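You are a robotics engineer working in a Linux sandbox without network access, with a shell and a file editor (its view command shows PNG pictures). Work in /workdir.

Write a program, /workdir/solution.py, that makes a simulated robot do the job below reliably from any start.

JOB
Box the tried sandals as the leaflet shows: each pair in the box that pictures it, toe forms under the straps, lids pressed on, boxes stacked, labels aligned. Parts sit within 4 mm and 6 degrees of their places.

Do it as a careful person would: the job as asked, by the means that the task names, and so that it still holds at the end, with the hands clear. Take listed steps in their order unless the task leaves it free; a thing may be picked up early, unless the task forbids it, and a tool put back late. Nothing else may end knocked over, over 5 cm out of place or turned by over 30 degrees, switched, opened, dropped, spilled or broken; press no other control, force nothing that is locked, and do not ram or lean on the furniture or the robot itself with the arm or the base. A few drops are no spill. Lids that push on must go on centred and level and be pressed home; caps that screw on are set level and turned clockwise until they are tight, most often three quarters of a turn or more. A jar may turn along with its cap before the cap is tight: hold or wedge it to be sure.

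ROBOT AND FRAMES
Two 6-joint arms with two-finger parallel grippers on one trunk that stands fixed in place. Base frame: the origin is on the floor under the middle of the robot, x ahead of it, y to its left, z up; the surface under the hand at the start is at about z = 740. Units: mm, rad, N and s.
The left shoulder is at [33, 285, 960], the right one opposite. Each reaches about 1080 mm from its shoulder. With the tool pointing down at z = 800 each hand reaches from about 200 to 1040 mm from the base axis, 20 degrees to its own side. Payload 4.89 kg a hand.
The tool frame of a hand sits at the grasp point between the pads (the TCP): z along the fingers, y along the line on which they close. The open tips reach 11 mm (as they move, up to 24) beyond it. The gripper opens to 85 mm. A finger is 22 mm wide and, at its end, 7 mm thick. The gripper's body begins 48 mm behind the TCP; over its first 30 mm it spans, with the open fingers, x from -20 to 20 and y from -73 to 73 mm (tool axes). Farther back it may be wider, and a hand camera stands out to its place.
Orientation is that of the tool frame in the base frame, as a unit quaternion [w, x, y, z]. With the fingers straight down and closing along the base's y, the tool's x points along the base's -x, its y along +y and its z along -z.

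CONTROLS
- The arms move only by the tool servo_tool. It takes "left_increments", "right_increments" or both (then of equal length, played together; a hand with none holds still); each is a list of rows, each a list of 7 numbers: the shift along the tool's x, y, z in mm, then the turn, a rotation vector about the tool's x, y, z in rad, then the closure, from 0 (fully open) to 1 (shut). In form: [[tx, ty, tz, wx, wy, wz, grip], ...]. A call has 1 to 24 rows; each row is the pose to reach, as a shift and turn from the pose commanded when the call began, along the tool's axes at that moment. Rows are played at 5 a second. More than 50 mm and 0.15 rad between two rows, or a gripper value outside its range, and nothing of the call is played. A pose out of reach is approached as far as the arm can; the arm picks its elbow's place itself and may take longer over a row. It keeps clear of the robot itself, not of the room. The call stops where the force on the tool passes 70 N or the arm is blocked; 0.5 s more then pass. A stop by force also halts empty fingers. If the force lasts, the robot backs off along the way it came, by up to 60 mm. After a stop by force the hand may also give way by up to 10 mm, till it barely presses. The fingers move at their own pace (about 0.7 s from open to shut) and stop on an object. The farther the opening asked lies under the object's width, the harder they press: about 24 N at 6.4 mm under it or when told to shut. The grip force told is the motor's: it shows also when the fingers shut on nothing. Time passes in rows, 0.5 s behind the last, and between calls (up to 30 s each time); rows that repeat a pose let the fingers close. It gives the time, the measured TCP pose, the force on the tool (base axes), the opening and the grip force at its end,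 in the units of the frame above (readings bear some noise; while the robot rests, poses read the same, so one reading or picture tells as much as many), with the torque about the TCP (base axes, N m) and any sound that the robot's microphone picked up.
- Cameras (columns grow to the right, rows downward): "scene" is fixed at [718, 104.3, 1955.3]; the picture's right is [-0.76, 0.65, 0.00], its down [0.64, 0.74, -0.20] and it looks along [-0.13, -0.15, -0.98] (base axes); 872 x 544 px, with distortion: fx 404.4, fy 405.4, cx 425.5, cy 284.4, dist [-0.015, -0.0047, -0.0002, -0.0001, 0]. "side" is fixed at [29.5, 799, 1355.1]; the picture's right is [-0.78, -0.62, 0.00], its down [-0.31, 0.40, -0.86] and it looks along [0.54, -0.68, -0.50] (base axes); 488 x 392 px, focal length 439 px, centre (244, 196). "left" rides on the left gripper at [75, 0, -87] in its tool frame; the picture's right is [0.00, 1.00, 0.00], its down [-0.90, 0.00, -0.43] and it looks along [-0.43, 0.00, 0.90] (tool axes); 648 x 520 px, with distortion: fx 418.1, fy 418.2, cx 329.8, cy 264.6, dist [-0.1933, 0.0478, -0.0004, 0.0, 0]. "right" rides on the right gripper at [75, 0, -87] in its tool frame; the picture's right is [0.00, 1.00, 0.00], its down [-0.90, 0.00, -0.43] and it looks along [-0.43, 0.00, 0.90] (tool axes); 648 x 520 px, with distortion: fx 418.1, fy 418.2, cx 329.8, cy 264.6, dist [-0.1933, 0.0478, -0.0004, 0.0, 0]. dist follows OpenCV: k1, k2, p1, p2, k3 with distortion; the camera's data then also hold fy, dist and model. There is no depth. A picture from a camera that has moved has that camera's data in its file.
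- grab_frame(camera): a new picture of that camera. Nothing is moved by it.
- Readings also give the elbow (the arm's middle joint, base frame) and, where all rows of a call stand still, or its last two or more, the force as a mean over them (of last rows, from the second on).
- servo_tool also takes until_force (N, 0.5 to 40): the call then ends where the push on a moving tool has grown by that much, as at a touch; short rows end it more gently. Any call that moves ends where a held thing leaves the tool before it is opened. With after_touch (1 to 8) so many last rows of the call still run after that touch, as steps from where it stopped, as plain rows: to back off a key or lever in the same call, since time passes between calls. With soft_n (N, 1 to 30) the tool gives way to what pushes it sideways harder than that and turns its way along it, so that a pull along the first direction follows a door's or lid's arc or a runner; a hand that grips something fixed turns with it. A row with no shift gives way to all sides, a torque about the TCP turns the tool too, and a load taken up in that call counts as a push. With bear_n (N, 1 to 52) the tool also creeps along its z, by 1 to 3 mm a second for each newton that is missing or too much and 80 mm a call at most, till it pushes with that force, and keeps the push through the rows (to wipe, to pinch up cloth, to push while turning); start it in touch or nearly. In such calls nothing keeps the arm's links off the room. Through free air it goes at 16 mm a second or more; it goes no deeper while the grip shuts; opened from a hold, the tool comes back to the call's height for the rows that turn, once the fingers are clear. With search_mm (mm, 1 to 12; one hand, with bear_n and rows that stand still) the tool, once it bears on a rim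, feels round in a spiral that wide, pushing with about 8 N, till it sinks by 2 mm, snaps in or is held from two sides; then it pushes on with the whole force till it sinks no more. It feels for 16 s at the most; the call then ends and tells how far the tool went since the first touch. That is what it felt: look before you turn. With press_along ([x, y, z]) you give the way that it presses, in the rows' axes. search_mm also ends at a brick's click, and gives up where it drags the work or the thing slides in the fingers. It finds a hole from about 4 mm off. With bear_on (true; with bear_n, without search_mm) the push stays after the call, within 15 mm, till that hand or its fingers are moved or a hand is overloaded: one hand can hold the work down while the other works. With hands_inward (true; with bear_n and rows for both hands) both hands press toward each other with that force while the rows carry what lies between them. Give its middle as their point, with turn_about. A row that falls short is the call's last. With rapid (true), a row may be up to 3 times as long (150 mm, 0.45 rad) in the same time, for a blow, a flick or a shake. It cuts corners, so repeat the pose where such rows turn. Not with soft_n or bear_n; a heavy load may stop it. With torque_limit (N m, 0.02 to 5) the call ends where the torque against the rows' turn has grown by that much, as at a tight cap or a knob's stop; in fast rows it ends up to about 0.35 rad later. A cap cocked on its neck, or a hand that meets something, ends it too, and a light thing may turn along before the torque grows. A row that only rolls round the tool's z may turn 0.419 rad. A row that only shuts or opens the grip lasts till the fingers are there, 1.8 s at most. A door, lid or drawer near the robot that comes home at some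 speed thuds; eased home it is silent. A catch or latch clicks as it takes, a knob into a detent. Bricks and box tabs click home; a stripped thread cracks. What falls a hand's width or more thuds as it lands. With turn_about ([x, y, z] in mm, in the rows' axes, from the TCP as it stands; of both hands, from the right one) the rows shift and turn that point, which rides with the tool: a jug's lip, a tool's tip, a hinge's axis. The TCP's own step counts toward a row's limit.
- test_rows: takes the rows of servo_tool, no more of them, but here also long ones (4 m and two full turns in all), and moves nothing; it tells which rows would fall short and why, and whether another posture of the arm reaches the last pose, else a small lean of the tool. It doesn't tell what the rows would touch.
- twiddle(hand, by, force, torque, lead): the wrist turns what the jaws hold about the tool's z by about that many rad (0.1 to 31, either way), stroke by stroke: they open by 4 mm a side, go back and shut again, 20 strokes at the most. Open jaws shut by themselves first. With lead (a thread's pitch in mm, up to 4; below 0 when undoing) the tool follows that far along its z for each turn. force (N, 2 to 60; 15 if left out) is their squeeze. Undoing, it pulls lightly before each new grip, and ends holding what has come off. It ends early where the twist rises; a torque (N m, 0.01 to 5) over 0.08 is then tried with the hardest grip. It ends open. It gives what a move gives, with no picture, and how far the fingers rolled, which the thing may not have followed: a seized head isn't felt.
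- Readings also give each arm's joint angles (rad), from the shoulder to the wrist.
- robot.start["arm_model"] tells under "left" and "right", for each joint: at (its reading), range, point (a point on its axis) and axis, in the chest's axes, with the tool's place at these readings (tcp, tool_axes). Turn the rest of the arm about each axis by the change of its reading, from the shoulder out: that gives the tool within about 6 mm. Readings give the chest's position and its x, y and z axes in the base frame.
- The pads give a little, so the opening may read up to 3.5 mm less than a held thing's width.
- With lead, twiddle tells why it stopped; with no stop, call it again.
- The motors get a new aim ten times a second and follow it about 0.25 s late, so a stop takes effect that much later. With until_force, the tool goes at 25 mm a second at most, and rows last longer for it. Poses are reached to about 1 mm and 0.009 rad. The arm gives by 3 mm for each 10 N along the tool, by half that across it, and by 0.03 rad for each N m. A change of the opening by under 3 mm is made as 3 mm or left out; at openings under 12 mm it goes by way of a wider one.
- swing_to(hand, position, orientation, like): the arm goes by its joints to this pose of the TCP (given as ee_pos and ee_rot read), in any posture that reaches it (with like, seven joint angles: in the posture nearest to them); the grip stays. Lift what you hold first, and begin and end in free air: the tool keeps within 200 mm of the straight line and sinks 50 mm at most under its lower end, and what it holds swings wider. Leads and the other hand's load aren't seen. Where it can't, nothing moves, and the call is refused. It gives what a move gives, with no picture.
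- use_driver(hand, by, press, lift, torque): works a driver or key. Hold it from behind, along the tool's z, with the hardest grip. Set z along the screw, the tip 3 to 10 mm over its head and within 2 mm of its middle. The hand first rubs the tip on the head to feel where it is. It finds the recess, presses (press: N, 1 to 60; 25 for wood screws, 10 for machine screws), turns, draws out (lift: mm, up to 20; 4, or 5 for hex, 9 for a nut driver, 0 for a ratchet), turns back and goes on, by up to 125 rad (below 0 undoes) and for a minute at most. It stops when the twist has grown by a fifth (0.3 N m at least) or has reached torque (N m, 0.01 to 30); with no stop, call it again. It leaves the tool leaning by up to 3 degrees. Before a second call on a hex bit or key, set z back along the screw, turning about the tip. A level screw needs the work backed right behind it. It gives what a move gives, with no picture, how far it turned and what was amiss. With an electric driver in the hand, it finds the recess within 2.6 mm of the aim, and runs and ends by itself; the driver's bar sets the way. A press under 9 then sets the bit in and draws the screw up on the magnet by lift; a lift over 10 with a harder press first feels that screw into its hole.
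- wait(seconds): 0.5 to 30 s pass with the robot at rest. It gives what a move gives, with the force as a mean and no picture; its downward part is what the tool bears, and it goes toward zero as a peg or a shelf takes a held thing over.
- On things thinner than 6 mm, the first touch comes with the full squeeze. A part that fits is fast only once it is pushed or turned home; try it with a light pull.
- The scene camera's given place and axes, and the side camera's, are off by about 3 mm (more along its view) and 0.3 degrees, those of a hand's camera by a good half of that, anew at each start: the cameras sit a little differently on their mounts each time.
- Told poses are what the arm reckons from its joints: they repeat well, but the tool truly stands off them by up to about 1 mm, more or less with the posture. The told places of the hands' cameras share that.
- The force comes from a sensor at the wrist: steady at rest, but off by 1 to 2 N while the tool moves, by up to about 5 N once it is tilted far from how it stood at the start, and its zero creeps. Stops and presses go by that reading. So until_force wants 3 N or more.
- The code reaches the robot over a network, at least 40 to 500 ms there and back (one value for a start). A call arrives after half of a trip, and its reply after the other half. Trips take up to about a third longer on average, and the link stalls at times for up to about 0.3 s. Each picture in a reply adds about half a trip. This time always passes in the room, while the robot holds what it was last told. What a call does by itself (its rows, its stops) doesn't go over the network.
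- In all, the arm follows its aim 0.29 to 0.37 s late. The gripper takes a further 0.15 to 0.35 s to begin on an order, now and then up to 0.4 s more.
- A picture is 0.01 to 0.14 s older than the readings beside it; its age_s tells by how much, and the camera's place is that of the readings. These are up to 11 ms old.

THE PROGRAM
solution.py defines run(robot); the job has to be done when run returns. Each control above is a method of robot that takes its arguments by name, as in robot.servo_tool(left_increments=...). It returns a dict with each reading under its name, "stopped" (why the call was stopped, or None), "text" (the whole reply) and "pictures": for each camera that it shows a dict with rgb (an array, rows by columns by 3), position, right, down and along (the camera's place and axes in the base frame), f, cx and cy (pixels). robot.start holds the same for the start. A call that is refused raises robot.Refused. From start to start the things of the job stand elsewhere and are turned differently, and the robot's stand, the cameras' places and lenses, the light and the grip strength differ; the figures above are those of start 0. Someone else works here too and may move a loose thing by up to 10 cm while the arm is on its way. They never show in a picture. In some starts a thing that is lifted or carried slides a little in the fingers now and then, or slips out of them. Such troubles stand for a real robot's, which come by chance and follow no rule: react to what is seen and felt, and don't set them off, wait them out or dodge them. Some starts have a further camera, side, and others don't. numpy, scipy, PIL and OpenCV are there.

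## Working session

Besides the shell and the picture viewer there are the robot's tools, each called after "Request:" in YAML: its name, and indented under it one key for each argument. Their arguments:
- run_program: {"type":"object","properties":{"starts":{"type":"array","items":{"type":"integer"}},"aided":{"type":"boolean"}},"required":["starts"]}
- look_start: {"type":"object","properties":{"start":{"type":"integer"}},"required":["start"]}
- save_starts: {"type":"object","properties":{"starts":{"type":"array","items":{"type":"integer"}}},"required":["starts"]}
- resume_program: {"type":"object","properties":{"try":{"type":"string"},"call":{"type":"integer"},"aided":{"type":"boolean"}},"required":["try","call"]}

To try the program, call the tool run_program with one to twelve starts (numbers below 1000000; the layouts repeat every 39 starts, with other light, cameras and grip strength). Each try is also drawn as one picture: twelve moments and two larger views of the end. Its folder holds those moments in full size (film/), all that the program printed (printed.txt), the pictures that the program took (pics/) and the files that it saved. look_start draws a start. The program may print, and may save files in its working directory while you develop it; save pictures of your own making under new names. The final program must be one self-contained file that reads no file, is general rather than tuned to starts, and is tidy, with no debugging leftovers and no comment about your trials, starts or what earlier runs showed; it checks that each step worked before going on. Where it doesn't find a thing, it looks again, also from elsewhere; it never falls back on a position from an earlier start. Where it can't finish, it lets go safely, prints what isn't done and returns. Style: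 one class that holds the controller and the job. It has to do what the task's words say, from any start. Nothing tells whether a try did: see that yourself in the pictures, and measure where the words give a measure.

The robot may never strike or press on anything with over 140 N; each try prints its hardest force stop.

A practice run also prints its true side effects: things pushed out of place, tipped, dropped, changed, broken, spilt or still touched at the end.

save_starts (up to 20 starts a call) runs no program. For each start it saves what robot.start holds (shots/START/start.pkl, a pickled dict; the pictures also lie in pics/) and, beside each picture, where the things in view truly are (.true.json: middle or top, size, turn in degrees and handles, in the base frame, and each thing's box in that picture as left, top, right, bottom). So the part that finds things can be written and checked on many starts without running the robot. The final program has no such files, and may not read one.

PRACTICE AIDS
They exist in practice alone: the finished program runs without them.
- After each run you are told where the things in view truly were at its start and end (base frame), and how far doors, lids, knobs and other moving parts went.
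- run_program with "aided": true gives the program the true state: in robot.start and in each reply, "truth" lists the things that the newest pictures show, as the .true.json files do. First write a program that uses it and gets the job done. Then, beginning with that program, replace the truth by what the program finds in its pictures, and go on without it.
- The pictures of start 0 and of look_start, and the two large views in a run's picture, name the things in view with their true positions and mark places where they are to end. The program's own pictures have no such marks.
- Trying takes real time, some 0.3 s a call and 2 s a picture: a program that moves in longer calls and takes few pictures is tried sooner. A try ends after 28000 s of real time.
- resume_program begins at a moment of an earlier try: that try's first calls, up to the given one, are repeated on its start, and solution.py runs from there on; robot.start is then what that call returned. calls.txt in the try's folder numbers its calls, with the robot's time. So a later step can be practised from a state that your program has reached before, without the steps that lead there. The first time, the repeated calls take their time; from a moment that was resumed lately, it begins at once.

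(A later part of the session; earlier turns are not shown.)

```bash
        pose, proof = best_of(self.fit(shape, start, [view], shape.play) for start in starts)
        if proof < 0.3 and load.shape not in (FORM, BOX):
            raise RuntimeError(f'the {shape.name} is not seen in the fingers')
        return relative(expected, pose) * (proof > shape.proof)

    def check_load(self):
        """Makes up for a slide of the held thing in the fingers."""
        slide = self.load_offset()
        if max(np.linalg.norm(slide[:3]), np.linalg.norm(slide[3:])) > self.load.shape.least_slide:
            self.load.grasp = relative(slide, self.load.grasp)

    def set_down(self, goal):
        """Carries the held thing to a goal, correcting for how it sits at each stage, and lets go of it there."""
        def over(rise, aside=0.0):
            return {hand: self.tool_at(compose(compose(goal, vec(0, aside, 0, 0, 0, 0)), load.grasp), rise)}

        load, hand = self.load, self.load.hand
        if load.grip is BY_ENDS and abs(wrap(load.grasp[3] - 90)) > 90:
            goal = compose(goal, vec(0, 0, 0, 180, 0, 0))
        hover, berth = self.ceiling + 22 - goal[2], 0 if load.shape in (FORM, BOX) else -SANDAL_BERTH
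        self.travel(over(hover, berth), load.hanging)
        for _ in range(3):
            self.check_load()
            self.move(over(hover, berth))
            if not self.move(over(9, berth), step=5, until_force=5):
                break
            if load.shape is BOX:
                load.grasp[2] = self.tool(hand)[0][2] - goal[2]
                break
            point, axes = self.aim[hand]
            self.move({hand: (point + (0, 0, goal[2] + hover - self.held_pose()[2]), axes)})
        else:
            raise RuntimeError(f'something is in the way of the {load.shape.name}')
        self.check_load()
        self.move(over(5), step=3, until_force=6)
        self.move(over(-0.3), step=2, until_force=5)
        self.release()

    def release(self):
        load, self.load = self.load, None
        self.let_go(load.hand, min(load.grip.width + 18, load.grip.opening))

    def put_back(self):
        """Returns what is still held to where it came from; tells where the thing was last held."""
        load, hand = self.load, self.load.hand
        tool = compose(load.home, load.grasp)
        if self.holding():
            try:
                self.travel({hand: self.tool_at(tool, 25 + load.shape.sag)}, load.hanging)
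                self.move({hand: self.tool_at(tool)}, step=4, until_force=5)
            except RuntimeError:
                if self.holding() and self.tool(hand)[0][2] > tool[2] + 30:
                    raise
        last = self.held_pose()
        self.release()
        return last

    def recover(self):
        """Empties the hands and lifts them clear; tells where a thing that they had was last held."""
        last = self.return_lid() if self.lid_route else self.put_back() if self.load else None
        self.move({hand: (self.reachable(hand, (*point[:2], max(point[2], self.ceiling + 45)), axes), axes)
                   for hand, (point, axes) in self.aim.items()})
        return last

    def install(self, shape, target, near, limits, guess=None):
        """Brings a thing to the goal that target(hand) measures, and takes it again until it is seen to lie there.

        limits are for x, y and yaw. Gives the hand that did it and the thing's pose.
        """
        hand, home, allowance, grips = None, None, np.zeros(6), cycle(shape.grips)
        grip = next(grips)
        for attempt in range(10):
            try:
                hand, pose, view = self.find(shape, guess, near, hand)
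                guess, goal = pose, target(hand)
                error = relative(goal, pose)
                error[3] = wrap(error[3], 180 if shape is FORM else 360)
                miss = np.linalg.norm(error[[0, 1, 3]] / limits)
                if miss < 1 + attempt / 8 and abs(error[2]) < 3 and tilt(error) < 5:
                    if home is not None and home[2] < BOARD + 3:
                        self.vacated.append(home)
                    return hand, pose
                allowance -= error * (0.5, 0.5, 0, 0.5, 0, 0) * (miss < 2.5)
                if home is None or apart(pose, goal) > 150:
                    home = pose
                if not self.pick(hand, shape, grip, pose, view, home):
                    grip = next(grips)
                elif grip is BY_FLANKS:
                    # The box has no room for this grip, so the form is first laid where its ends can be got at.
                    free = min(self.vacated or [home], key=lambda place: apart(place, pose))
                    grip, guess = next(grips), facing(FORM, level(free, BOARD), pose[3])
                    self.set_down(guess)
                else:
                    self.set_down(compose(goal, allowance))
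                    guess = goal
            except RuntimeError:
                lost = self.recover()
                if lost is not None:
                    guess = level(lost, near[2] if apart(lost, near) < 90 else BOARD)
        raise RuntimeError(f'the {shape.name} could not be put in its place')

    # Toe forms

    def form_in_sandal(self, hand, sandal):
        """Looks under the straps from the heel; gives the form's pose in the sandal's frame, or None."""
        self.opening[hand] = WIDE_OPEN
        for camera in ((-115, 0, 200), (-95, 0, 215)):
            view = self.look_from(hand, world(sandal.pose, camera), sandal.pose[3])
            pose, proof = self.fit(sandal.shape, sandal.pose, [view], LEVEL)
            sandal.pose = pose if proof > 0.25 else self.refresh(hand, sandal)
            guesses = (on_footbed(x, sandal.form_place[1], 0) for x in np.arange(FORM_HOME, -70, -13.5))
            slack = (6, 2.5, 0.05, 2.5, 0.1, 0.1)
            form, proof = best_of(self.fit(TUCKED_FORM, compose(sandal.pose, at), [view], slack) for at in guesses)
            if proof > 0.15:
                return relative(sandal.pose, form)
        return None

    def beside_wall(self, hand, sandal, form, tips, opening):
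        """The tool's pose with its tips at a point of a form's frame, closing across it and leaning off the wall."""
        pose = compose(compose(sandal.pose, form), vec(*tips, 0, 0, WALL_LEAN))
        flip = abs(wrap(pose[3] - self.heading(hand, pose))) > 90
        return self.tool_at(compose(pose, vec(0, 0, tip_length(opening), 180 * flip, 0, 0)))

    def descend(self, hand, point, axes):
        """Comes to a pose along the tool's own axis; tells whether it got there."""
        self.travel({hand: (point - 40 * axes[:, 2], axes)})
        self.move({hand: (point, axes)}, step=5, until_force=5)
        return np.linalg.norm(self.tool(hand)[0] - point) < 3

    def lead_form(self, hand, sandal, form):
        """Squares a form by its flanks, takes it farther back and leads it in until the fingers near the straps."""
        def tool(x, y, yaw, height, along=-29):
            return self.beside_wall(hand, sandal, on_footbed(x, y, yaw), (along, 0, height), 36)

        # The lower finger gets a deep hold only where the form overhangs the heel.
        deep, clear = np.interp(form[1], (-7, -4), (3.8, 6.2)) if form[0] < -45 else 6.2, 7.9
        lying, entered = form[[0, 1, 3]], vec(FORM_ENTERED, sandal.form_place[1] - 0.4, 0)
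        self.opening[hand] = 47
        with suppress(RuntimeError):
            if self.descend(hand, *tool(*lying, deep, min(-8, -17 - form[0]))):
                self.set_opening(hand, 37)
                self.set_opening(hand, 44)
                self.move({hand: tool(*lying, deep)}, step=5)
                self.set_opening(hand, 34)
            if self.width(hand) > 35.5 > self.opening[hand]:
                centred = np.linspace(lying, (lying[0], *entered[1:]), 4)
                way = lying, *centred, *np.linspace(centred[-1], entered, 14), entered
                self.play({hand: [tool(*step, clear) for step in way]})
        self.let_go(hand, 43)

    def push_form(self, hand, sandal, form, home):
        """Pushes a form the rest of its way with the side of the shut fingers."""
        def tool(x):
            place = vec(x, sandal.form_place[1], footbed(x - 50), 0, 0, 0)
            return self.beside_wall(hand, sandal, place, (-45.7, 0, 3.3), 0)

        self.opening[hand] = 0
        with suppress(RuntimeError):
            if self.descend(hand, *tool(form[0] - 7)):
                way = *np.arange(home, form[0] - 7, -2.5)[::-1], home, home, home - 3, home - 6
                self.play({hand: [tool(x) for x in way]})
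        self.let_go(hand, 0)

    def insert_form(self, sandal):
        """Lays a toe form on a sandal's heel and works it under the straps; gives its pose in the sandal's frame."""
        start = on_footbed(FORM_START, FORM_OVERHANGING[sandal.shape.foot], 0) * (1, 1, 1, 1, 0, 1)
        hand, form, place, leads, pushes = None, None, sandal.form_place, 0, 0
        for _ in range(10):
            if form is None:
                hand, pose = self.install(FORM, lambda hand: compose(self.refresh(hand, sandal), start),
                                          compose(sandal.pose, start), (7, 2.5, 5))
                form, leads, pushes = facing(FORM, relative(sandal.pose, pose), 0), 0, 0
            astray = abs(form[1] - place[1]) > 3 or form[0] < FORM_ENTERED - 15
            if astray and leads < 3 and form[0] < FORM_ENTERED + 4.5:
                self.lead_form(hand, sandal, form)
                leads += 1
            else:
                self.push_form(hand, sandal, form, place[0] + pushes)
                pushes += 1
            form = self.form_in_sandal(hand, sandal)
            if form is not None and form[0] > place[0] - 3.5:
                self.settled.append((FORM, compose(sandal.pose, form)))
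                return form
        raise RuntimeError('a toe form does not go under the straps')

    # Lids

    @staticmethod
    def lid_ends(lid, half, rise=0.0):
        """Tool poses at the ends of a lid whose x points to the left hand, cameras outward, leaning for reach."""
        return {hand: (world(lid, (SIDE[hand] * half, 0, 27)) + (0, 0, rise),
                       turn(*lid[3:]) @ turn(0, 0, -LID_LEAN) @ turn(90 + 90 * SIDE[hand]) @ DOWN) for hand in HANDS}

    def between_hands(self):
        """The pose of a lid held between the hands."""
        (left, left_axes), (right, right_axes) = (self.tool(hand) for hand in HANDS)
        along = unit(left - right)
        across = unit(np.cross(along, left_axes[:, 2] + right_axes[:, 2]))
        axes = np.column_stack([along, across, np.cross(along, across)]) @ turn(0, 0, LID_LEAN)
        return frame((left + right) / 2 - 27 * axes[:, 2], axes)

    def holding_lid(self):
        return 322 < np.linalg.norm(self.tool('left')[0] - self.tool('right')[0]) < 334

    def carry(self, shift=(0, 0, 0), rotation=(0, 0, 0), count=22):
        """Moves the lid that both hands press between them; easing in and out keeps the pressure steady."""
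        middle = self.aim['right'][1].T @ (self.tool('left')[0] - self.tool('right')[0]) / 2
        shares = [*(1 - np.cos(np.linspace(0, np.pi, count + 1)[1:])) / 2, 1, 1]
        rows = {hand: [self.row(hand, vec(*shift) * share, vec(*rotation) * share) for share in shares]
                for hand in HANDS}
        self.servo(rows, hands_inward=True, bear_n=18, turn_about=middle.tolist())
        if not self.holding_lid():
            raise RuntimeError('the lid is not between the hands')

    def carry_to(self, goal):
        start = self.between_hands()
        stages = max(np.linalg.norm(goal[:3] - start[:3]) / 130, abs(wrap(goal[3] - start[3])) / 15.5, 1)
        for left in range(int(np.ceil(stages)), 0, -1):
            now = self.between_hands()
            self.carry((goal[:3] - now[:3]) / left, rotation_between(turn(*now[3:]), turn(*goal[3:])) / left)

    def take_lid(self, lid):
        for hand in HANDS:
            self.opening[hand] = 68.0
        self.travel(self.lid_ends(lid, 173, 60))
        for hand in HANDS:
            seen, proof = self.fit(LID, lid, [self.picture(hand)], LEVEL)
            if lid[2] < BOARD + 10 and (proof < 0.3 or apart(seen, lid) > 6):
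                raise RuntimeError('the lid has moved')
        if self.move(self.lid_ends(lid, 173), step=5, until_force=6):
            raise RuntimeError('something is in the way to the lid')
        self.carry(count=8)

    def drop_lid(self):
        self.lid_route, lid = [], self.between_hands()
        with suppress(RuntimeError):
            self.move(self.lid_ends(lid, 172), step=3)
        self.move(self.lid_ends(lid, 175), step=4)
        self.move(self.lid_ends(lid, 175, 45))
        return lid

    def return_lid(self):
        """Carries the lid back along its route, if the hands still have it, and lets go; tells where that was."""
        with suppress(RuntimeError):
            while self.lid_route and self.holding_lid():
                self.carry_to(self.lid_route.pop())
        return self.drop_lid()

    @staticmethod
    def route(lid, box):
        """Poses of a lid from where it lies to above a box; it is turned where both arms reach."""
        hover = box[2] + BOX_HEIGHT + 20
        yaw = lid[3] + wrap(box[3] - lid[3] - 45, 180) + 45
        places = [(*lid[:2], lid[2] + 1, lid[3]), (*lid[:2], lid[2] + 45, lid[3]), (lid[0], lid[1] / 2, hover, lid[3]),
                  (box[0] - 30, box[1], hover, lid[3]), (box[0] - 30, box[1], hover, yaw), (*box[:2], hover - 8, yaw)]
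        return [vec(*place, 0, 0) for place in places]

    def lid_miss(self, box):
        """The shift and yaw that bring the held lid onto a box's rim; each camera compares the two at its own end."""
        held, misses = self.between_hands(), []
        for hand in HANDS:
            view, end = self.picture(hand), vec(150 * SIDE[hand], 0, 0)
            lid, lid_proof = self.fit(LID, held, [view], (0.5, 5, 2, 0.3, 0.3, 1.5))
            walls, walls_proof = self.fit(WALLS, facing(WALLS, box.pose, held[3]), [view], (3, 3, 0.5, 0.3, 0.1, 0.1))
            if min(lid_proof, walls_proof) < 0.12:
                raise RuntimeError('the lid and the box are not seen where they should be')
            misses.append(world(walls, end + (0, 0, BOX_HEIGHT)) - world(lid, end))
        left, right = misses
        return vec(*(left + right) / 2, np.degrees((left - right) @ turn(held[3])[:, 1] / 300))

    def lower_lid(self, box):
        """Lines the held lid up with a box and lowers it; if it catches on the rim, it is tried a little aside."""
        aside = np.zeros(2)
        for twist in (0, 0, 0.35, -0.35, 0, 0.6, -0.6, 0):
            for corrections_left in range(5, -1, -1):
                x, y, z, yaw = self.lid_miss(box) + (*aside, 0, twist)
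                if np.hypot(x, y) + 2.6 * abs(yaw) < 0.9 or not corrections_left:
                    break
                self.carry((x, y, z + 10), (0, 0, np.radians(yaw)), 4)
            above, borne = self.between_hands(), sum(map(self.force, HANDS))
            self.carry((0, 0, z - 7), count=10)
            if (sum(map(self.force, HANDS)) - borne)[2] < 4.5:
                self.carry((0, 0, LID_SEAT - BOX_HEIGHT + 5), count=12)
                return
            lean = (turn(*self.between_hands()[3:]) - turn(*above[3:]))[:2, 2]
            aside -= 0.8 * lean / max(np.linalg.norm(lean), 0.012)
            self.carry((0, 0, 7 - z), count=10)
        raise RuntimeError('the lid does not go over the rim')

    def fit_lid(self, box, route):
        self.lid_route = route[:1]
        self.take_lid(route[0] - (0, 0, 1, 0, 0, 0))
        for pose in route[1:]:
            self.carry_to(pose)
            self.lid_route.append(pose)
        self.lower_lid(box)
        self.drop_lid()

    def take_off(self, lid, route):
        """Returns a lid that lies askew on a box to the start of its route."""
        lid = facing(LID, lid, 135)
        self.take_lid(lid)
        self.lid_route = [*route[:-1], level(lid, max(lid[2] + 15, route[-2][2]))]
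        self.return_lid()

    def lid_on(self, hand, box):
        """The pose of the lid that was set on a box, be it seated or caught on the rim; None if there is none."""
        seat = facing(LID, box.pose + (0, 0, LID_SEAT, 0, 0, 0), 180)
        view = self.look_at(hand, world(seat, (0, 0, LID_HEIGHT)), 275, box.pose[3] - 90 * SIDE[hand])
        if not np.nanmean(colour('navy', self.patch(view, seat, 130, 70, LID_HEIGHT))) > 0.92:
            return None
        seated, seated_proof = self.fit(LID, seat, [view], (4, 4, 1.5, 2, 0.3, 0.3))
        perches = (compose(seat, vec(0, 0, rise, 0, pitch, roll))
                   for rise, pitch, roll in ((26, 0, 0), (13, 5, 0), (13, -5, 0), (13, 0, 8), (13, 0, -8)))
        caught, caught_proof = best_of(self.fit(LID, perch, [view], (2, 2, 5, 2, 3, 3)) for perch in perches)
        lid = seated if seated_proof > 0.85 * caught_proof else caught
        return lid if lid[2] > seat[2] - 5 and caught_proof + seated_proof > 0.4 else None

    def press_lid(self, hand, lid, force):
        self.opening[hand] = 0
        top = world(lid, (0, 0, LID_HEIGHT + tip_length(0)))
        axes = turn(self.heading(hand, top)) @ DOWN
        self.travel({hand: (top + (0, 0, 12), axes)})
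        self.move({hand: (top - (0, 0, 4), axes)}, step=3, until_force=4)
        self.servo({hand: [self.row(hand, (0, 0, 0))] * 10}, bear_n=force)
        self.servo({hand: [self.row(hand, (0, 0, rise)) for rise in range(3, 40, 3)]})

    def close(self, box):
        """Sets a lid on a box and presses it until it is heard to snap and seen to sit."""
        hand, guess, route, presses = self.nearer_hand(box.pose), None, [], 0
        for _ in range(12):
            try:
                lid = self.lid_on(hand, box) if route else None
                if lid is None:
                    lid = self.find(LID, guess, box.pose)[1]
                    if not route or lid[2] < box.pose[2] + 50:
                        route = self.route(facing(LID, lid, 90), self.steady(hand, box))
                        guess, presses, self.lid_fast = None, 0, False
                        self.fit_lid(box, route)
                        continue
                if abs(lid[2] - box.pose[2] - LID_SEAT) > 3.5 or tilt(lid) > 1.5:
                    self.take_off(lid, route)
                    guess = route[0] - (0, 0, 1, 0, 0, 0)
                elif presses > 2 or presses and self.lid_fast:
                    self.settled.append((LID, lid))
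                    return
                else:
                    self.press_lid(hand, lid, 52 if presses else 20)
                    presses += 1
            except RuntimeError:
                last = self.recover()
                if last is not None:
                    guess = level(last, box.pose[2] + BOX_HEIGHT if apart(last, box.pose) < 100 else BOARD)
        raise RuntimeError('a lid could not be put on')

    # The stack

    def square_up(self, hand, box, place, tolerance):
        """Nudges the upper box, open or closed, with the side of the shut fingers until it stands over a place."""
        size = np.ptp(box.shape.fine[1], axis=0)
        stations = vec((0, 0, 0), (110, 0, 0), (-110, 0, 0))
        for _ in range(10):
            shifts = world(relative(box.pose, facing(BOX, place, box.pose[3])), stations) - stations
            errors = shifts[(0, 1, 2), (0, 1, 1)]
            worst = np.argmax(np.abs(errors))
            if abs(errors[worst]) < tolerance:
                return
            axis = min(worst, 1)
            way = np.sign(errors[worst]) * turn(box.pose[3])[:, axis]
            touch = world(box.pose, stations[worst]) - way * (size[axis] / 2 + (13.3 if box.shape is BOX else 11))
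            touch[2] = self.ceiling - 14 + tip_length(0)
            axes = turn(wrap(box.pose[3] + 90 * axis, 180)) @ DOWN
            self.opening[hand] = 0
            self.travel({hand: (touch - 10 * way + (0, 0, 30), axes)})
            self.move({hand: (touch - 10 * way, axes)}, step=5, until_force=5)
            distance = min(abs(errors[worst]), 35)
            self.move({hand: (touch + (distance + 0.3) * way, axes)}, step=2)
            self.move({hand: (touch - 10 * way, axes)}, step=5)
            box.pose[:3] += way * distance * (0.5 if axis else 1)
            self.refresh(hand, box)
        raise RuntimeError('the boxes could not be squared up')

    def steady(self, hand, box):
        """Measures an open box anew, squares the upper one up if it has shifted, and gives the box's datum."""
        self.refresh(hand, box)
        if box is self.lagoon:
            self.square_up(hand, box, self.base[hand], 3.5)
        return self.datum(hand, box)

    def datum(self, hand, box):
        """The frame in which a box is packed; for the upper box it is midway between its own and the lower one's."""
        return compose(box.pose, relative(box.pose, self.base[hand]) / 2) if box is self.lagoon else box.pose

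    def stack(self):
        lid = SimpleNamespace(shape=CLOSED, pose=self.coral.pose + (0, 0, LID_SEAT, 0, 0, 0))
        for hand in HANDS:
            self.base[hand] = level(self.refresh(hand, lid), BOARD + LID_SEAT + LID_HEIGHT)
        self.ceiling += LID_SEAT + LID_HEIGHT
        _, self.lagoon.pose = self.install(BOX, self.base.get, self.base['left'], (1.4, 1.4, 0.8), self.lagoon.pose)

    def finish_stack(self):
        hand = self.nearer_hand(self.coral.pose)
        top = SimpleNamespace(shape=CLOSED, pose=self.lagoon.pose + (0, 0, LID_SEAT, 0, 0, 0))
        self.refresh(hand, top)
        self.square_up(hand, top, self.base[hand], 1.8)

    # The job

    def pack_sandal(self, box, shape):
        """Lays a sandal in its box; its form's place is midway between where the sandal and the box would have it."""
        place = vec(0.5 * shape.foot, 43 * shape.foot, BOX_FLOOR, 90 - 90 * shape.foot, 0, 0)
        hand, pose = self.install(shape, lambda hand: compose(self.steady(hand, box), place),
                                  compose(box.pose, place), (1.8, 1.8, 2.2))
        place = compose(self.datum(hand, box), place)
        by_sandal = vec(FORM_HOME, FORM_OUTWARD[shape.foot], 0, 0, 0, 0)
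        by_box = relative(pose, compose(place, by_sandal))
        return SimpleNamespace(shape=variant(shape, proof=0.3), pose=pose, place=place,
                               form_place=(by_sandal + by_box)[:2] / 2)

    def pack_pair(self, box, strap):
        box.sandals = [self.pack_sandal(box, sandal_shape(strap, foot)) for foot in (1, -1)]

    def insert_forms(self, box):
        for sandal in box.sandals:
            form = self.insert_form(sandal)
            if max(apart(form, sandal.form_place), apart(sandal.pose, sandal.place)) > 4:
                print(f'The {sandal.shape.name} or its toe form seems to be over 4 mm off its place.')

    def work(self):
        steps = {
            'finding the boxes': self.find_boxes,
            'boxing the coral pair': lambda: self.pack_pair(self.coral, 'coral'),
            "the coral pair's toe forms": lambda: self.insert_forms(self.coral),
            'the first lid': lambda: self.close(self.coral),
            'stacking the boxes': self.stack,
            'boxing the teal pair': lambda: self.pack_pair(self.lagoon, 'teal'),
            "the teal pair's toe forms": lambda: self.insert_forms(self.lagoon),
            'the second lid': lambda: self.close(self.lagoon),
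            'squaring up the stack': self.finish_stack,
        }
        try:
            for name, step in list(steps.items()):
                step()
                del steps[name]
        except (RuntimeError, LookupError) as problem:
            print(f"Stopped: {problem}. Not done: {', '.join(steps)}.")
        try:
            self.recover()
            self.park(*HANDS)
        except RuntimeError as problem:
            print(f'The hands may not be clear: {problem}.')


def run(robot):
    Packer(robot).work()
E
awk 'length>120{print FILENAME":"FNR": "length}' sol.py; wc -l sol.py; python - <<'E'
# compare perception of old and new builds on saved pictures
import importlib.util, pickle, cv2, numpy as np
def load(p,n):
    s=importlib.util.spec_from_file_location(n,p); m=importlib.util.module_from_spec(s); s.loader.exec_module(m); return m
np.set_printoptions(precision=2,suppress=True,linewidth=200)
for m in (load('tmp/sol_073.py','a'),load('sol.py','b')):
    class Off(m.Packer):
        def __init__(s): s.robot=s; s.settled=[]
        def view(s,n):
            d=pickle.load(open(f'runs/071_start31/v{n:03d}.pkl','rb')); s.state=d['state']; s.mount=d['mount']; s.white=d['white']
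            s.shot=dict(d['shot'],rgb=cv2.imread(f'runs/071_start31/v{n:03d}.png')[:,:,::-1].copy()); return s.picture(d['hand'])
        def grab_frame(s,camera): return {'pictures':{camera:s.shot}}
    o=Off(); V=[o.view(n) for n in range(1,7)]
    print([int(np.isnan(v.tone).sum()) for v in V])
    for sh in (m.BOX,m.FORM,m.LID,m.sandal_shape('teal',-1)): print(sh.name,np.array(o.search(sh,V,m.vec(450,0,749),700))[:,[0,1,3]].tolist())
    print(o.measure(m.sandal_shape('teal',-1),m.vec(487,-330,749,3,0,0),[o.view(89)],749))
E
```

```text
1182 sol.py
[160266, 159543, 159948, 158166, 159462, 159795]
box [[488.0, 50.0, 0.0], [485.0, -169.0, 0.0]]
toe form [[695.0, 359.0, 80.0], [815.0, 356.0, 80.0], [305.0, -166.0, 90.0], [305.0, -208.0, 90.0]]
lid [[761.0, 113.0, 90.0], [761.0, -226.0, 90.0]]
teal right sandal [[452.0, 356.0, 5.0], [485.0, -328.0, 5.0], [512.0, 359.0, 180.0]]
[ 487.15 -331.    749.      2.96    0.      0.  ]
[160266, 159543, 159948, 158166, 159462, 159795]
box [[488.0, 50.0, 0.0], [485.0, -169.0, 0.0]]
toe form [[695.0, 359.0, 80.0], [815.0, 356.0, 80.0], [305.0, -166.0, 90.0], [305.0, -208.0, 90.0]]
lid [[761.0, 113.0, 90.0], [761.0, -226.0, 90.0]]
teal right sandal [[452.0, 356.0, 5.0], [485.0, -328.0, 5.0], [512.0, 359.0, 180.0]]
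[ 487.15 -331.    749.      2.96    0.      0.  ]
```

```bash
cd /workdir && wc -l sol.py && cp sol.py tmp/sol_074.py && cp sol.py solution.py && python -c "import solution; print('ok')" && ls runs | tail -3; ls runs/071_start31 | grep -v "^v[0-9]"; ls runs/071_start31/pics | head -4
```

```text
1182 sol.py
ok
071_start37
071_start58
072_start34
calls.txt
film
film.png
log.txt
pics
printed.txt
solution.py
000_left.json
000_left.png
000_right.json
000_right.png
```

Request:
run_program:
  starts: [69,78,79,80]
  aided: false

```text
start 69: the program ran to its end; ended at 1119 s after 440 calls; force stops 0; side effects: none; picture: runs/073_start69/film.png
truly, at the start (base frame, mm): coral slide sandal middle [463.0, -440.0, 775.0], turned -3.0 degrees; toe form middle [646.0, 348.0, 758.0], turned 86.0 degrees; coral slide sandal middle [487.0, 220.0, 775.0], turned 177.0 degrees; toe form middle [689.0, -486.0, 758.0], turned 42.0 degrees; lagoon sandal box middle [490.0, -163.0, 797.0], turned -90.0 degrees; teal cross-strap sandal middle [462.0, 372.0, 774.0], turned -9.0 degrees; toe form middle [794.0, 381.0, 758.0], turned 141.0 degrees; teal cross-strap sandal middle [487.0, -330.0, 774.0], turned 3.0 degrees; toe form middle [812.0, -438.0, 758.0], turned -159.0 degrees; navy box lid middle [762.0, 117.0, 763.0], turned 180.0 degrees; navy box lid middle [762.0, -227.0, 763.0], turned 180.0 degrees; coral sandal box middle [490.0, 53.0, 797.0], turned -90.0 degrees; number nine cube middle [692.0, -584.0, 754.0], turned -89.0 degrees; number one cube middle [630.0, -584.0, 754.0], turned -88.0 degrees; number three cube middle [754.0, -584.0, 754.0], turned -92.0 degrees; number two cube middle [692.0, -646.0, 754.0], turned -98.0 degrees
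truly, at the end (base frame, mm): coral slide sandal middle [490.0, 94.0, 779.0], turned 0.0 degrees; toe form middle [515.0, 97.0, 774.0], turned -179.0 degrees; coral slide sandal middle [490.0, 8.0, 779.0], turned 179.0 degrees; toe form middle [516.0, 98.0, 872.0], turned -179.0 degrees; lagoon sandal box middle [491.0, 53.0, 895.0], turned -90.0 degrees; teal cross-strap sandal middle [492.0, 97.0, 876.0], turned 0.0 degrees; toe form middle [467.0, 11.0, 774.0], turned -1.0 degrees; toe form middle [468.0, 12.0, 872.0], turned 178.0 degrees; navy box lid middle [491.0, 52.0, 833.0], turned -90.0 degrees; navy box lid middle [491.0, 53.0, 931.0], turned -90.0 degrees; number one cube middle [630.0, -584.0, 754.0], turned -88.0 degrees

start 78: the program ran to its end; ended at 1787 s after 546 calls; force stops 0; side effects: none; picture: runs/073_start78/film.png
truly, at the start (base frame, mm): coral slide sandal middle [417.0, -443.0, 775.0], turned 2.0 degrees; toe form middle [659.0, 382.0, 758.0], turned -27.0 degrees; coral slide sandal middle [487.0, 271.0, 775.0], turned 177.0 degrees; toe form middle [685.0, -395.0, 758.0], turned 174.0 degrees; lagoon sandal box middle [490.0, -113.0, 797.0], turned -90.0 degrees; teal cross-strap sandal middle [463.0, 380.0, 774.0], turned -177.0 degrees; toe form middle [775.0, 425.0, 758.0], turned 138.0 degrees; teal cross-strap sandal middle [487.0, -280.0, 774.0], turned 3.0 degrees; toe form middle [791.0, -453.0, 757.0], turned -70.0 degrees; navy box lid middle [762.0, 167.0, 763.0], turned -180.0 degrees; navy box lid middle [762.0, -177.0, 763.0], turned -180.0 degrees; coral sandal box middle [490.0, 103.0, 797.0], turned -90.0 degrees; returns board middle [590.0, -5.0, 744.0], turned -90.0 degrees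; number nine cube middle [692.0, -534.0, 754.0], turned -89.0 degrees; number one cube middle [630.0, -534.0, 754.0], turned -88.0 degrees; number three cube middle [754.0, -534.0, 754.0], turned -92.0 degrees
truly, at the end (base frame, mm): coral slide sandal middle [472.0, 142.0, 779.0], turned 1.0 degrees; toe form middle [497.0, 145.0, 774.0], turned 1.0 degrees; coral slide sandal middle [473.0, 55.0, 779.0], turned 180.0 degrees; toe form middle [685.0, -395.0, 758.0], turned 174.0 degrees; lagoon sandal box middle [511.0, -80.0, 797.0], turned -90.0 degrees; teal cross-strap sandal middle [463.0, 380.0, 774.0], turned -177.0 degrees; toe form middle [449.0, 57.0, 774.0], turned 0.0 degrees; teal cross-strap sandal middle [487.0, -280.0, 774.0], turned 3.0 degrees; toe form middle [791.0, -454.0, 756.0], turned -71.0 degrees; navy box lid middle [765.0, 168.0, 763.0], turned -179.0 degrees; navy box lid middle [762.0, -177.0, 763.0], turned -180.0 degrees; number one cube middle [630.0, -534.0, 754.0], turned -88.0 degrees; number nine cube middle [630.0, -596.0, 754.0], turned -94.0 degrees
Stopped: a lid could not be put on. Not done: the first lid, stacking the boxes, boxing the teal pair, the teal pair's toe forms, the second lid, squaring up the stack.

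start 79: the program ran to its end; ended at 1125 s after 459 calls; force stops 0; side effects: none; picture: runs/073_start79/film.png
truly, at the start (base frame, mm): coral slide sandal middle [317.0, -563.0, 774.0], turned 88.0 degrees; toe form middle [592.0, 321.0, 758.0], turned -54.0 degrees; coral slide sandal middle [387.0, 170.0, 775.0], turned 177.0 degrees; toe form middle [434.0, -476.0, 758.0], turned 165.0 degrees; lagoon sandal box middle [390.0, -213.0, 797.0], turned -90.0 degrees; teal cross-strap sandal middle [363.0, 303.0, 774.0], turned 162.0 degrees; toe form middle [727.0, 295.0, 758.0], turned 28.0 degrees; teal cross-strap sandal middle [387.0, -380.0, 774.0], turned 3.0 degrees; toe form middle [687.0, -534.0, 758.0], turned 165.0 degrees; navy box lid middle [662.0, 67.0, 763.0], turned 180.0 degrees; navy box lid middle [662.0, -277.0, 763.0], turned 180.0 degrees; coral sandal box middle [390.0, 3.0, 797.0], turned -90.0 degrees; returns board middle [490.0, -105.0, 744.0], turned -90.0 degrees; number one cube middle [530.0, -634.0, 754.0], turned -88.0 degrees; number nine cube middle [592.0, -634.0, 754.0], turned -89.0 degrees; number three cube middle [654.0, -634.0, 754.0], turned -92.0 degrees
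truly, at the end (base frame, mm): coral slide sandal middle [389.0, 45.0, 779.0], turned 1.0 degrees; toe form middle [413.0, 47.0, 774.0], turned 3.0 degrees; toe form middle [415.0, 46.0, 872.0], turned 1.0 degrees; lagoon sandal box middle [391.0, 1.0, 895.0], turned -89.0 degrees; teal cross-strap sandal middle [390.0, 45.0, 876.0], turned 1.0 degrees; toe form middle [365.0, -39.0, 774.0], turned 1.0 degrees; teal cross-strap sandal middle [391.0, -41.0, 876.0], turned -179.0 degrees; toe form middle [368.0, -40.0, 872.0], turned -177.0 degrees; navy box lid middle [390.0, 2.0, 833.0], turned -90.0 degrees; navy box lid middle [391.0, 1.0, 931.0], turned -89.0 degrees; number one cube middle [530.0, -634.0, 754.0], turned -88.0 degrees; number nine cube middle [530.0, -696.0, 754.0], turned -94.0 degrees; number nine cube middle [592.0, -634.0, 754.0], turned -89.0 degrees; number two cube middle [530.0, -758.0, 754.0], turned -85.0 degrees; number two cube middle [592.0, -696.0, 754.0], turned -98.0 degrees

start 80: the program ran to its end; ended at 1128 s after 458 calls; force stops 0; side effects: none; picture: runs/073_start80/film.png
truly, at the start (base frame, mm): coral slide sandal middle [413.0, -440.0, 775.0], turned -3.0 degrees; toe form middle [635.0, 385.0, 758.0], turned 125.0 degrees; coral slide sandal middle [437.0, 220.0, 775.0], turned 177.0 degrees; toe form middle [624.0, -484.0, 758.0], turned -71.0 degrees; lagoon sandal box middle [440.0, -163.0, 797.0], turned -90.0 degrees; teal cross-strap sandal middle [437.0, 357.0, 774.0], turned 172.0 degrees; toe form middle [796.0, 353.0, 758.0], turned -87.0 degrees; teal cross-strap sandal middle [437.0, -330.0, 774.0], turned 3.0 degrees; toe form middle [774.0, -455.0, 758.0], turned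 153.0 degrees; navy box lid middle [712.0, 117.0, 763.0], turned 180.0 degrees; navy box lid middle [712.0, -227.0, 763.0], turned 180.0 degrees; number one cube middle [580.0, -584.0, 754.0], turned -88.0 degrees; number nine cube middle [642.0, -584.0, 754.0], turned -89.0 degrees; number three cube middle [704.0, -584.0, 754.0], turned -92.0 degrees; number nine cube middle [580.0, -646.0, 754.0], turned -94.0 degrees; coral sandal box middle [440.0, 53.0, 797.0], turned -90.0 degrees
truly, at the end (base frame, mm): coral slide sandal middle [441.0, 96.0, 779.0], turned 0.0 degrees; toe form middle [466.0, 96.0, 774.0], turned 180.0 degrees; toe form middle [467.0, 99.0, 872.0], turned 1.0 degrees; lagoon sandal box middle [443.0, 53.0, 895.0], turned -90.0 degrees; teal cross-strap sandal middle [443.0, 97.0, 876.0], turned 0.0 degrees; toe form middle [418.0, 10.0, 774.0], turned 180.0 degrees; teal cross-strap sandal middle [443.0, 10.0, 876.0], turned -179.0 degrees; toe form middle [419.0, 12.0, 872.0], turned 0.0 degrees; navy box lid middle [441.0, 53.0, 833.0], turned -90.0 degrees; navy box lid middle [443.0, 53.0, 931.0], turned -89.0 degrees; number one cube middle [580.0, -584.0, 754.0], turned -88.0 degrees; number nine cube middle [580.0, -646.0, 754.0], turned -94.0 degrees; number two cube middle [580.0, -708.0, 754.0], turned -85.0 degrees
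```

```bash
cd /workdir && cat runs/073_start78/printed.txt | tail -5; ls runs/073_start78/pics/*.png | wc -l; ls runs/073_start78/pics/ | grep png | sed -n 50,100p | tr '\n' ' '; sed -n 1,3p runs/073_start78/calls.txt
```

```text
Stopped: a lid could not be put on. Not done: the first lid, stacking the boxes, boxing the teal pair, the teal pair's toe forms, the second lid, squaring up the stack.
134
165_left.png 168_left.png 172_left.png 176_left.png 179_left.png 183_left.png 189_left.png 191_left.png 205_left.png 214_left.png 217_left.png 219_left.png 222_left.png 223_right.png 240_left.png 241_right.png 251_left.png 255_left.png 256_right.png 279_left.png 282_left.png 284_left.png 286_left.png 287_right.png 304_left.png 305_right.png 307_left.png 308_right.png 310_left.png 311_right.png 321_left.png 324_left.png 325_right.png 348_left.png 350_left.png 352_left.png 354_left.png 355_right.png 372_left.png 373_right.png 375_left.png 376_right.png 385_left.png 388_left.png 389_right.png 412_left.png 414_left.png 416_left.png 418_left.png 419_right.png 435_left.png 1 3.6 s servo_tool
2 3.9 s grab_frame
3 4.3 s grab_frame
```

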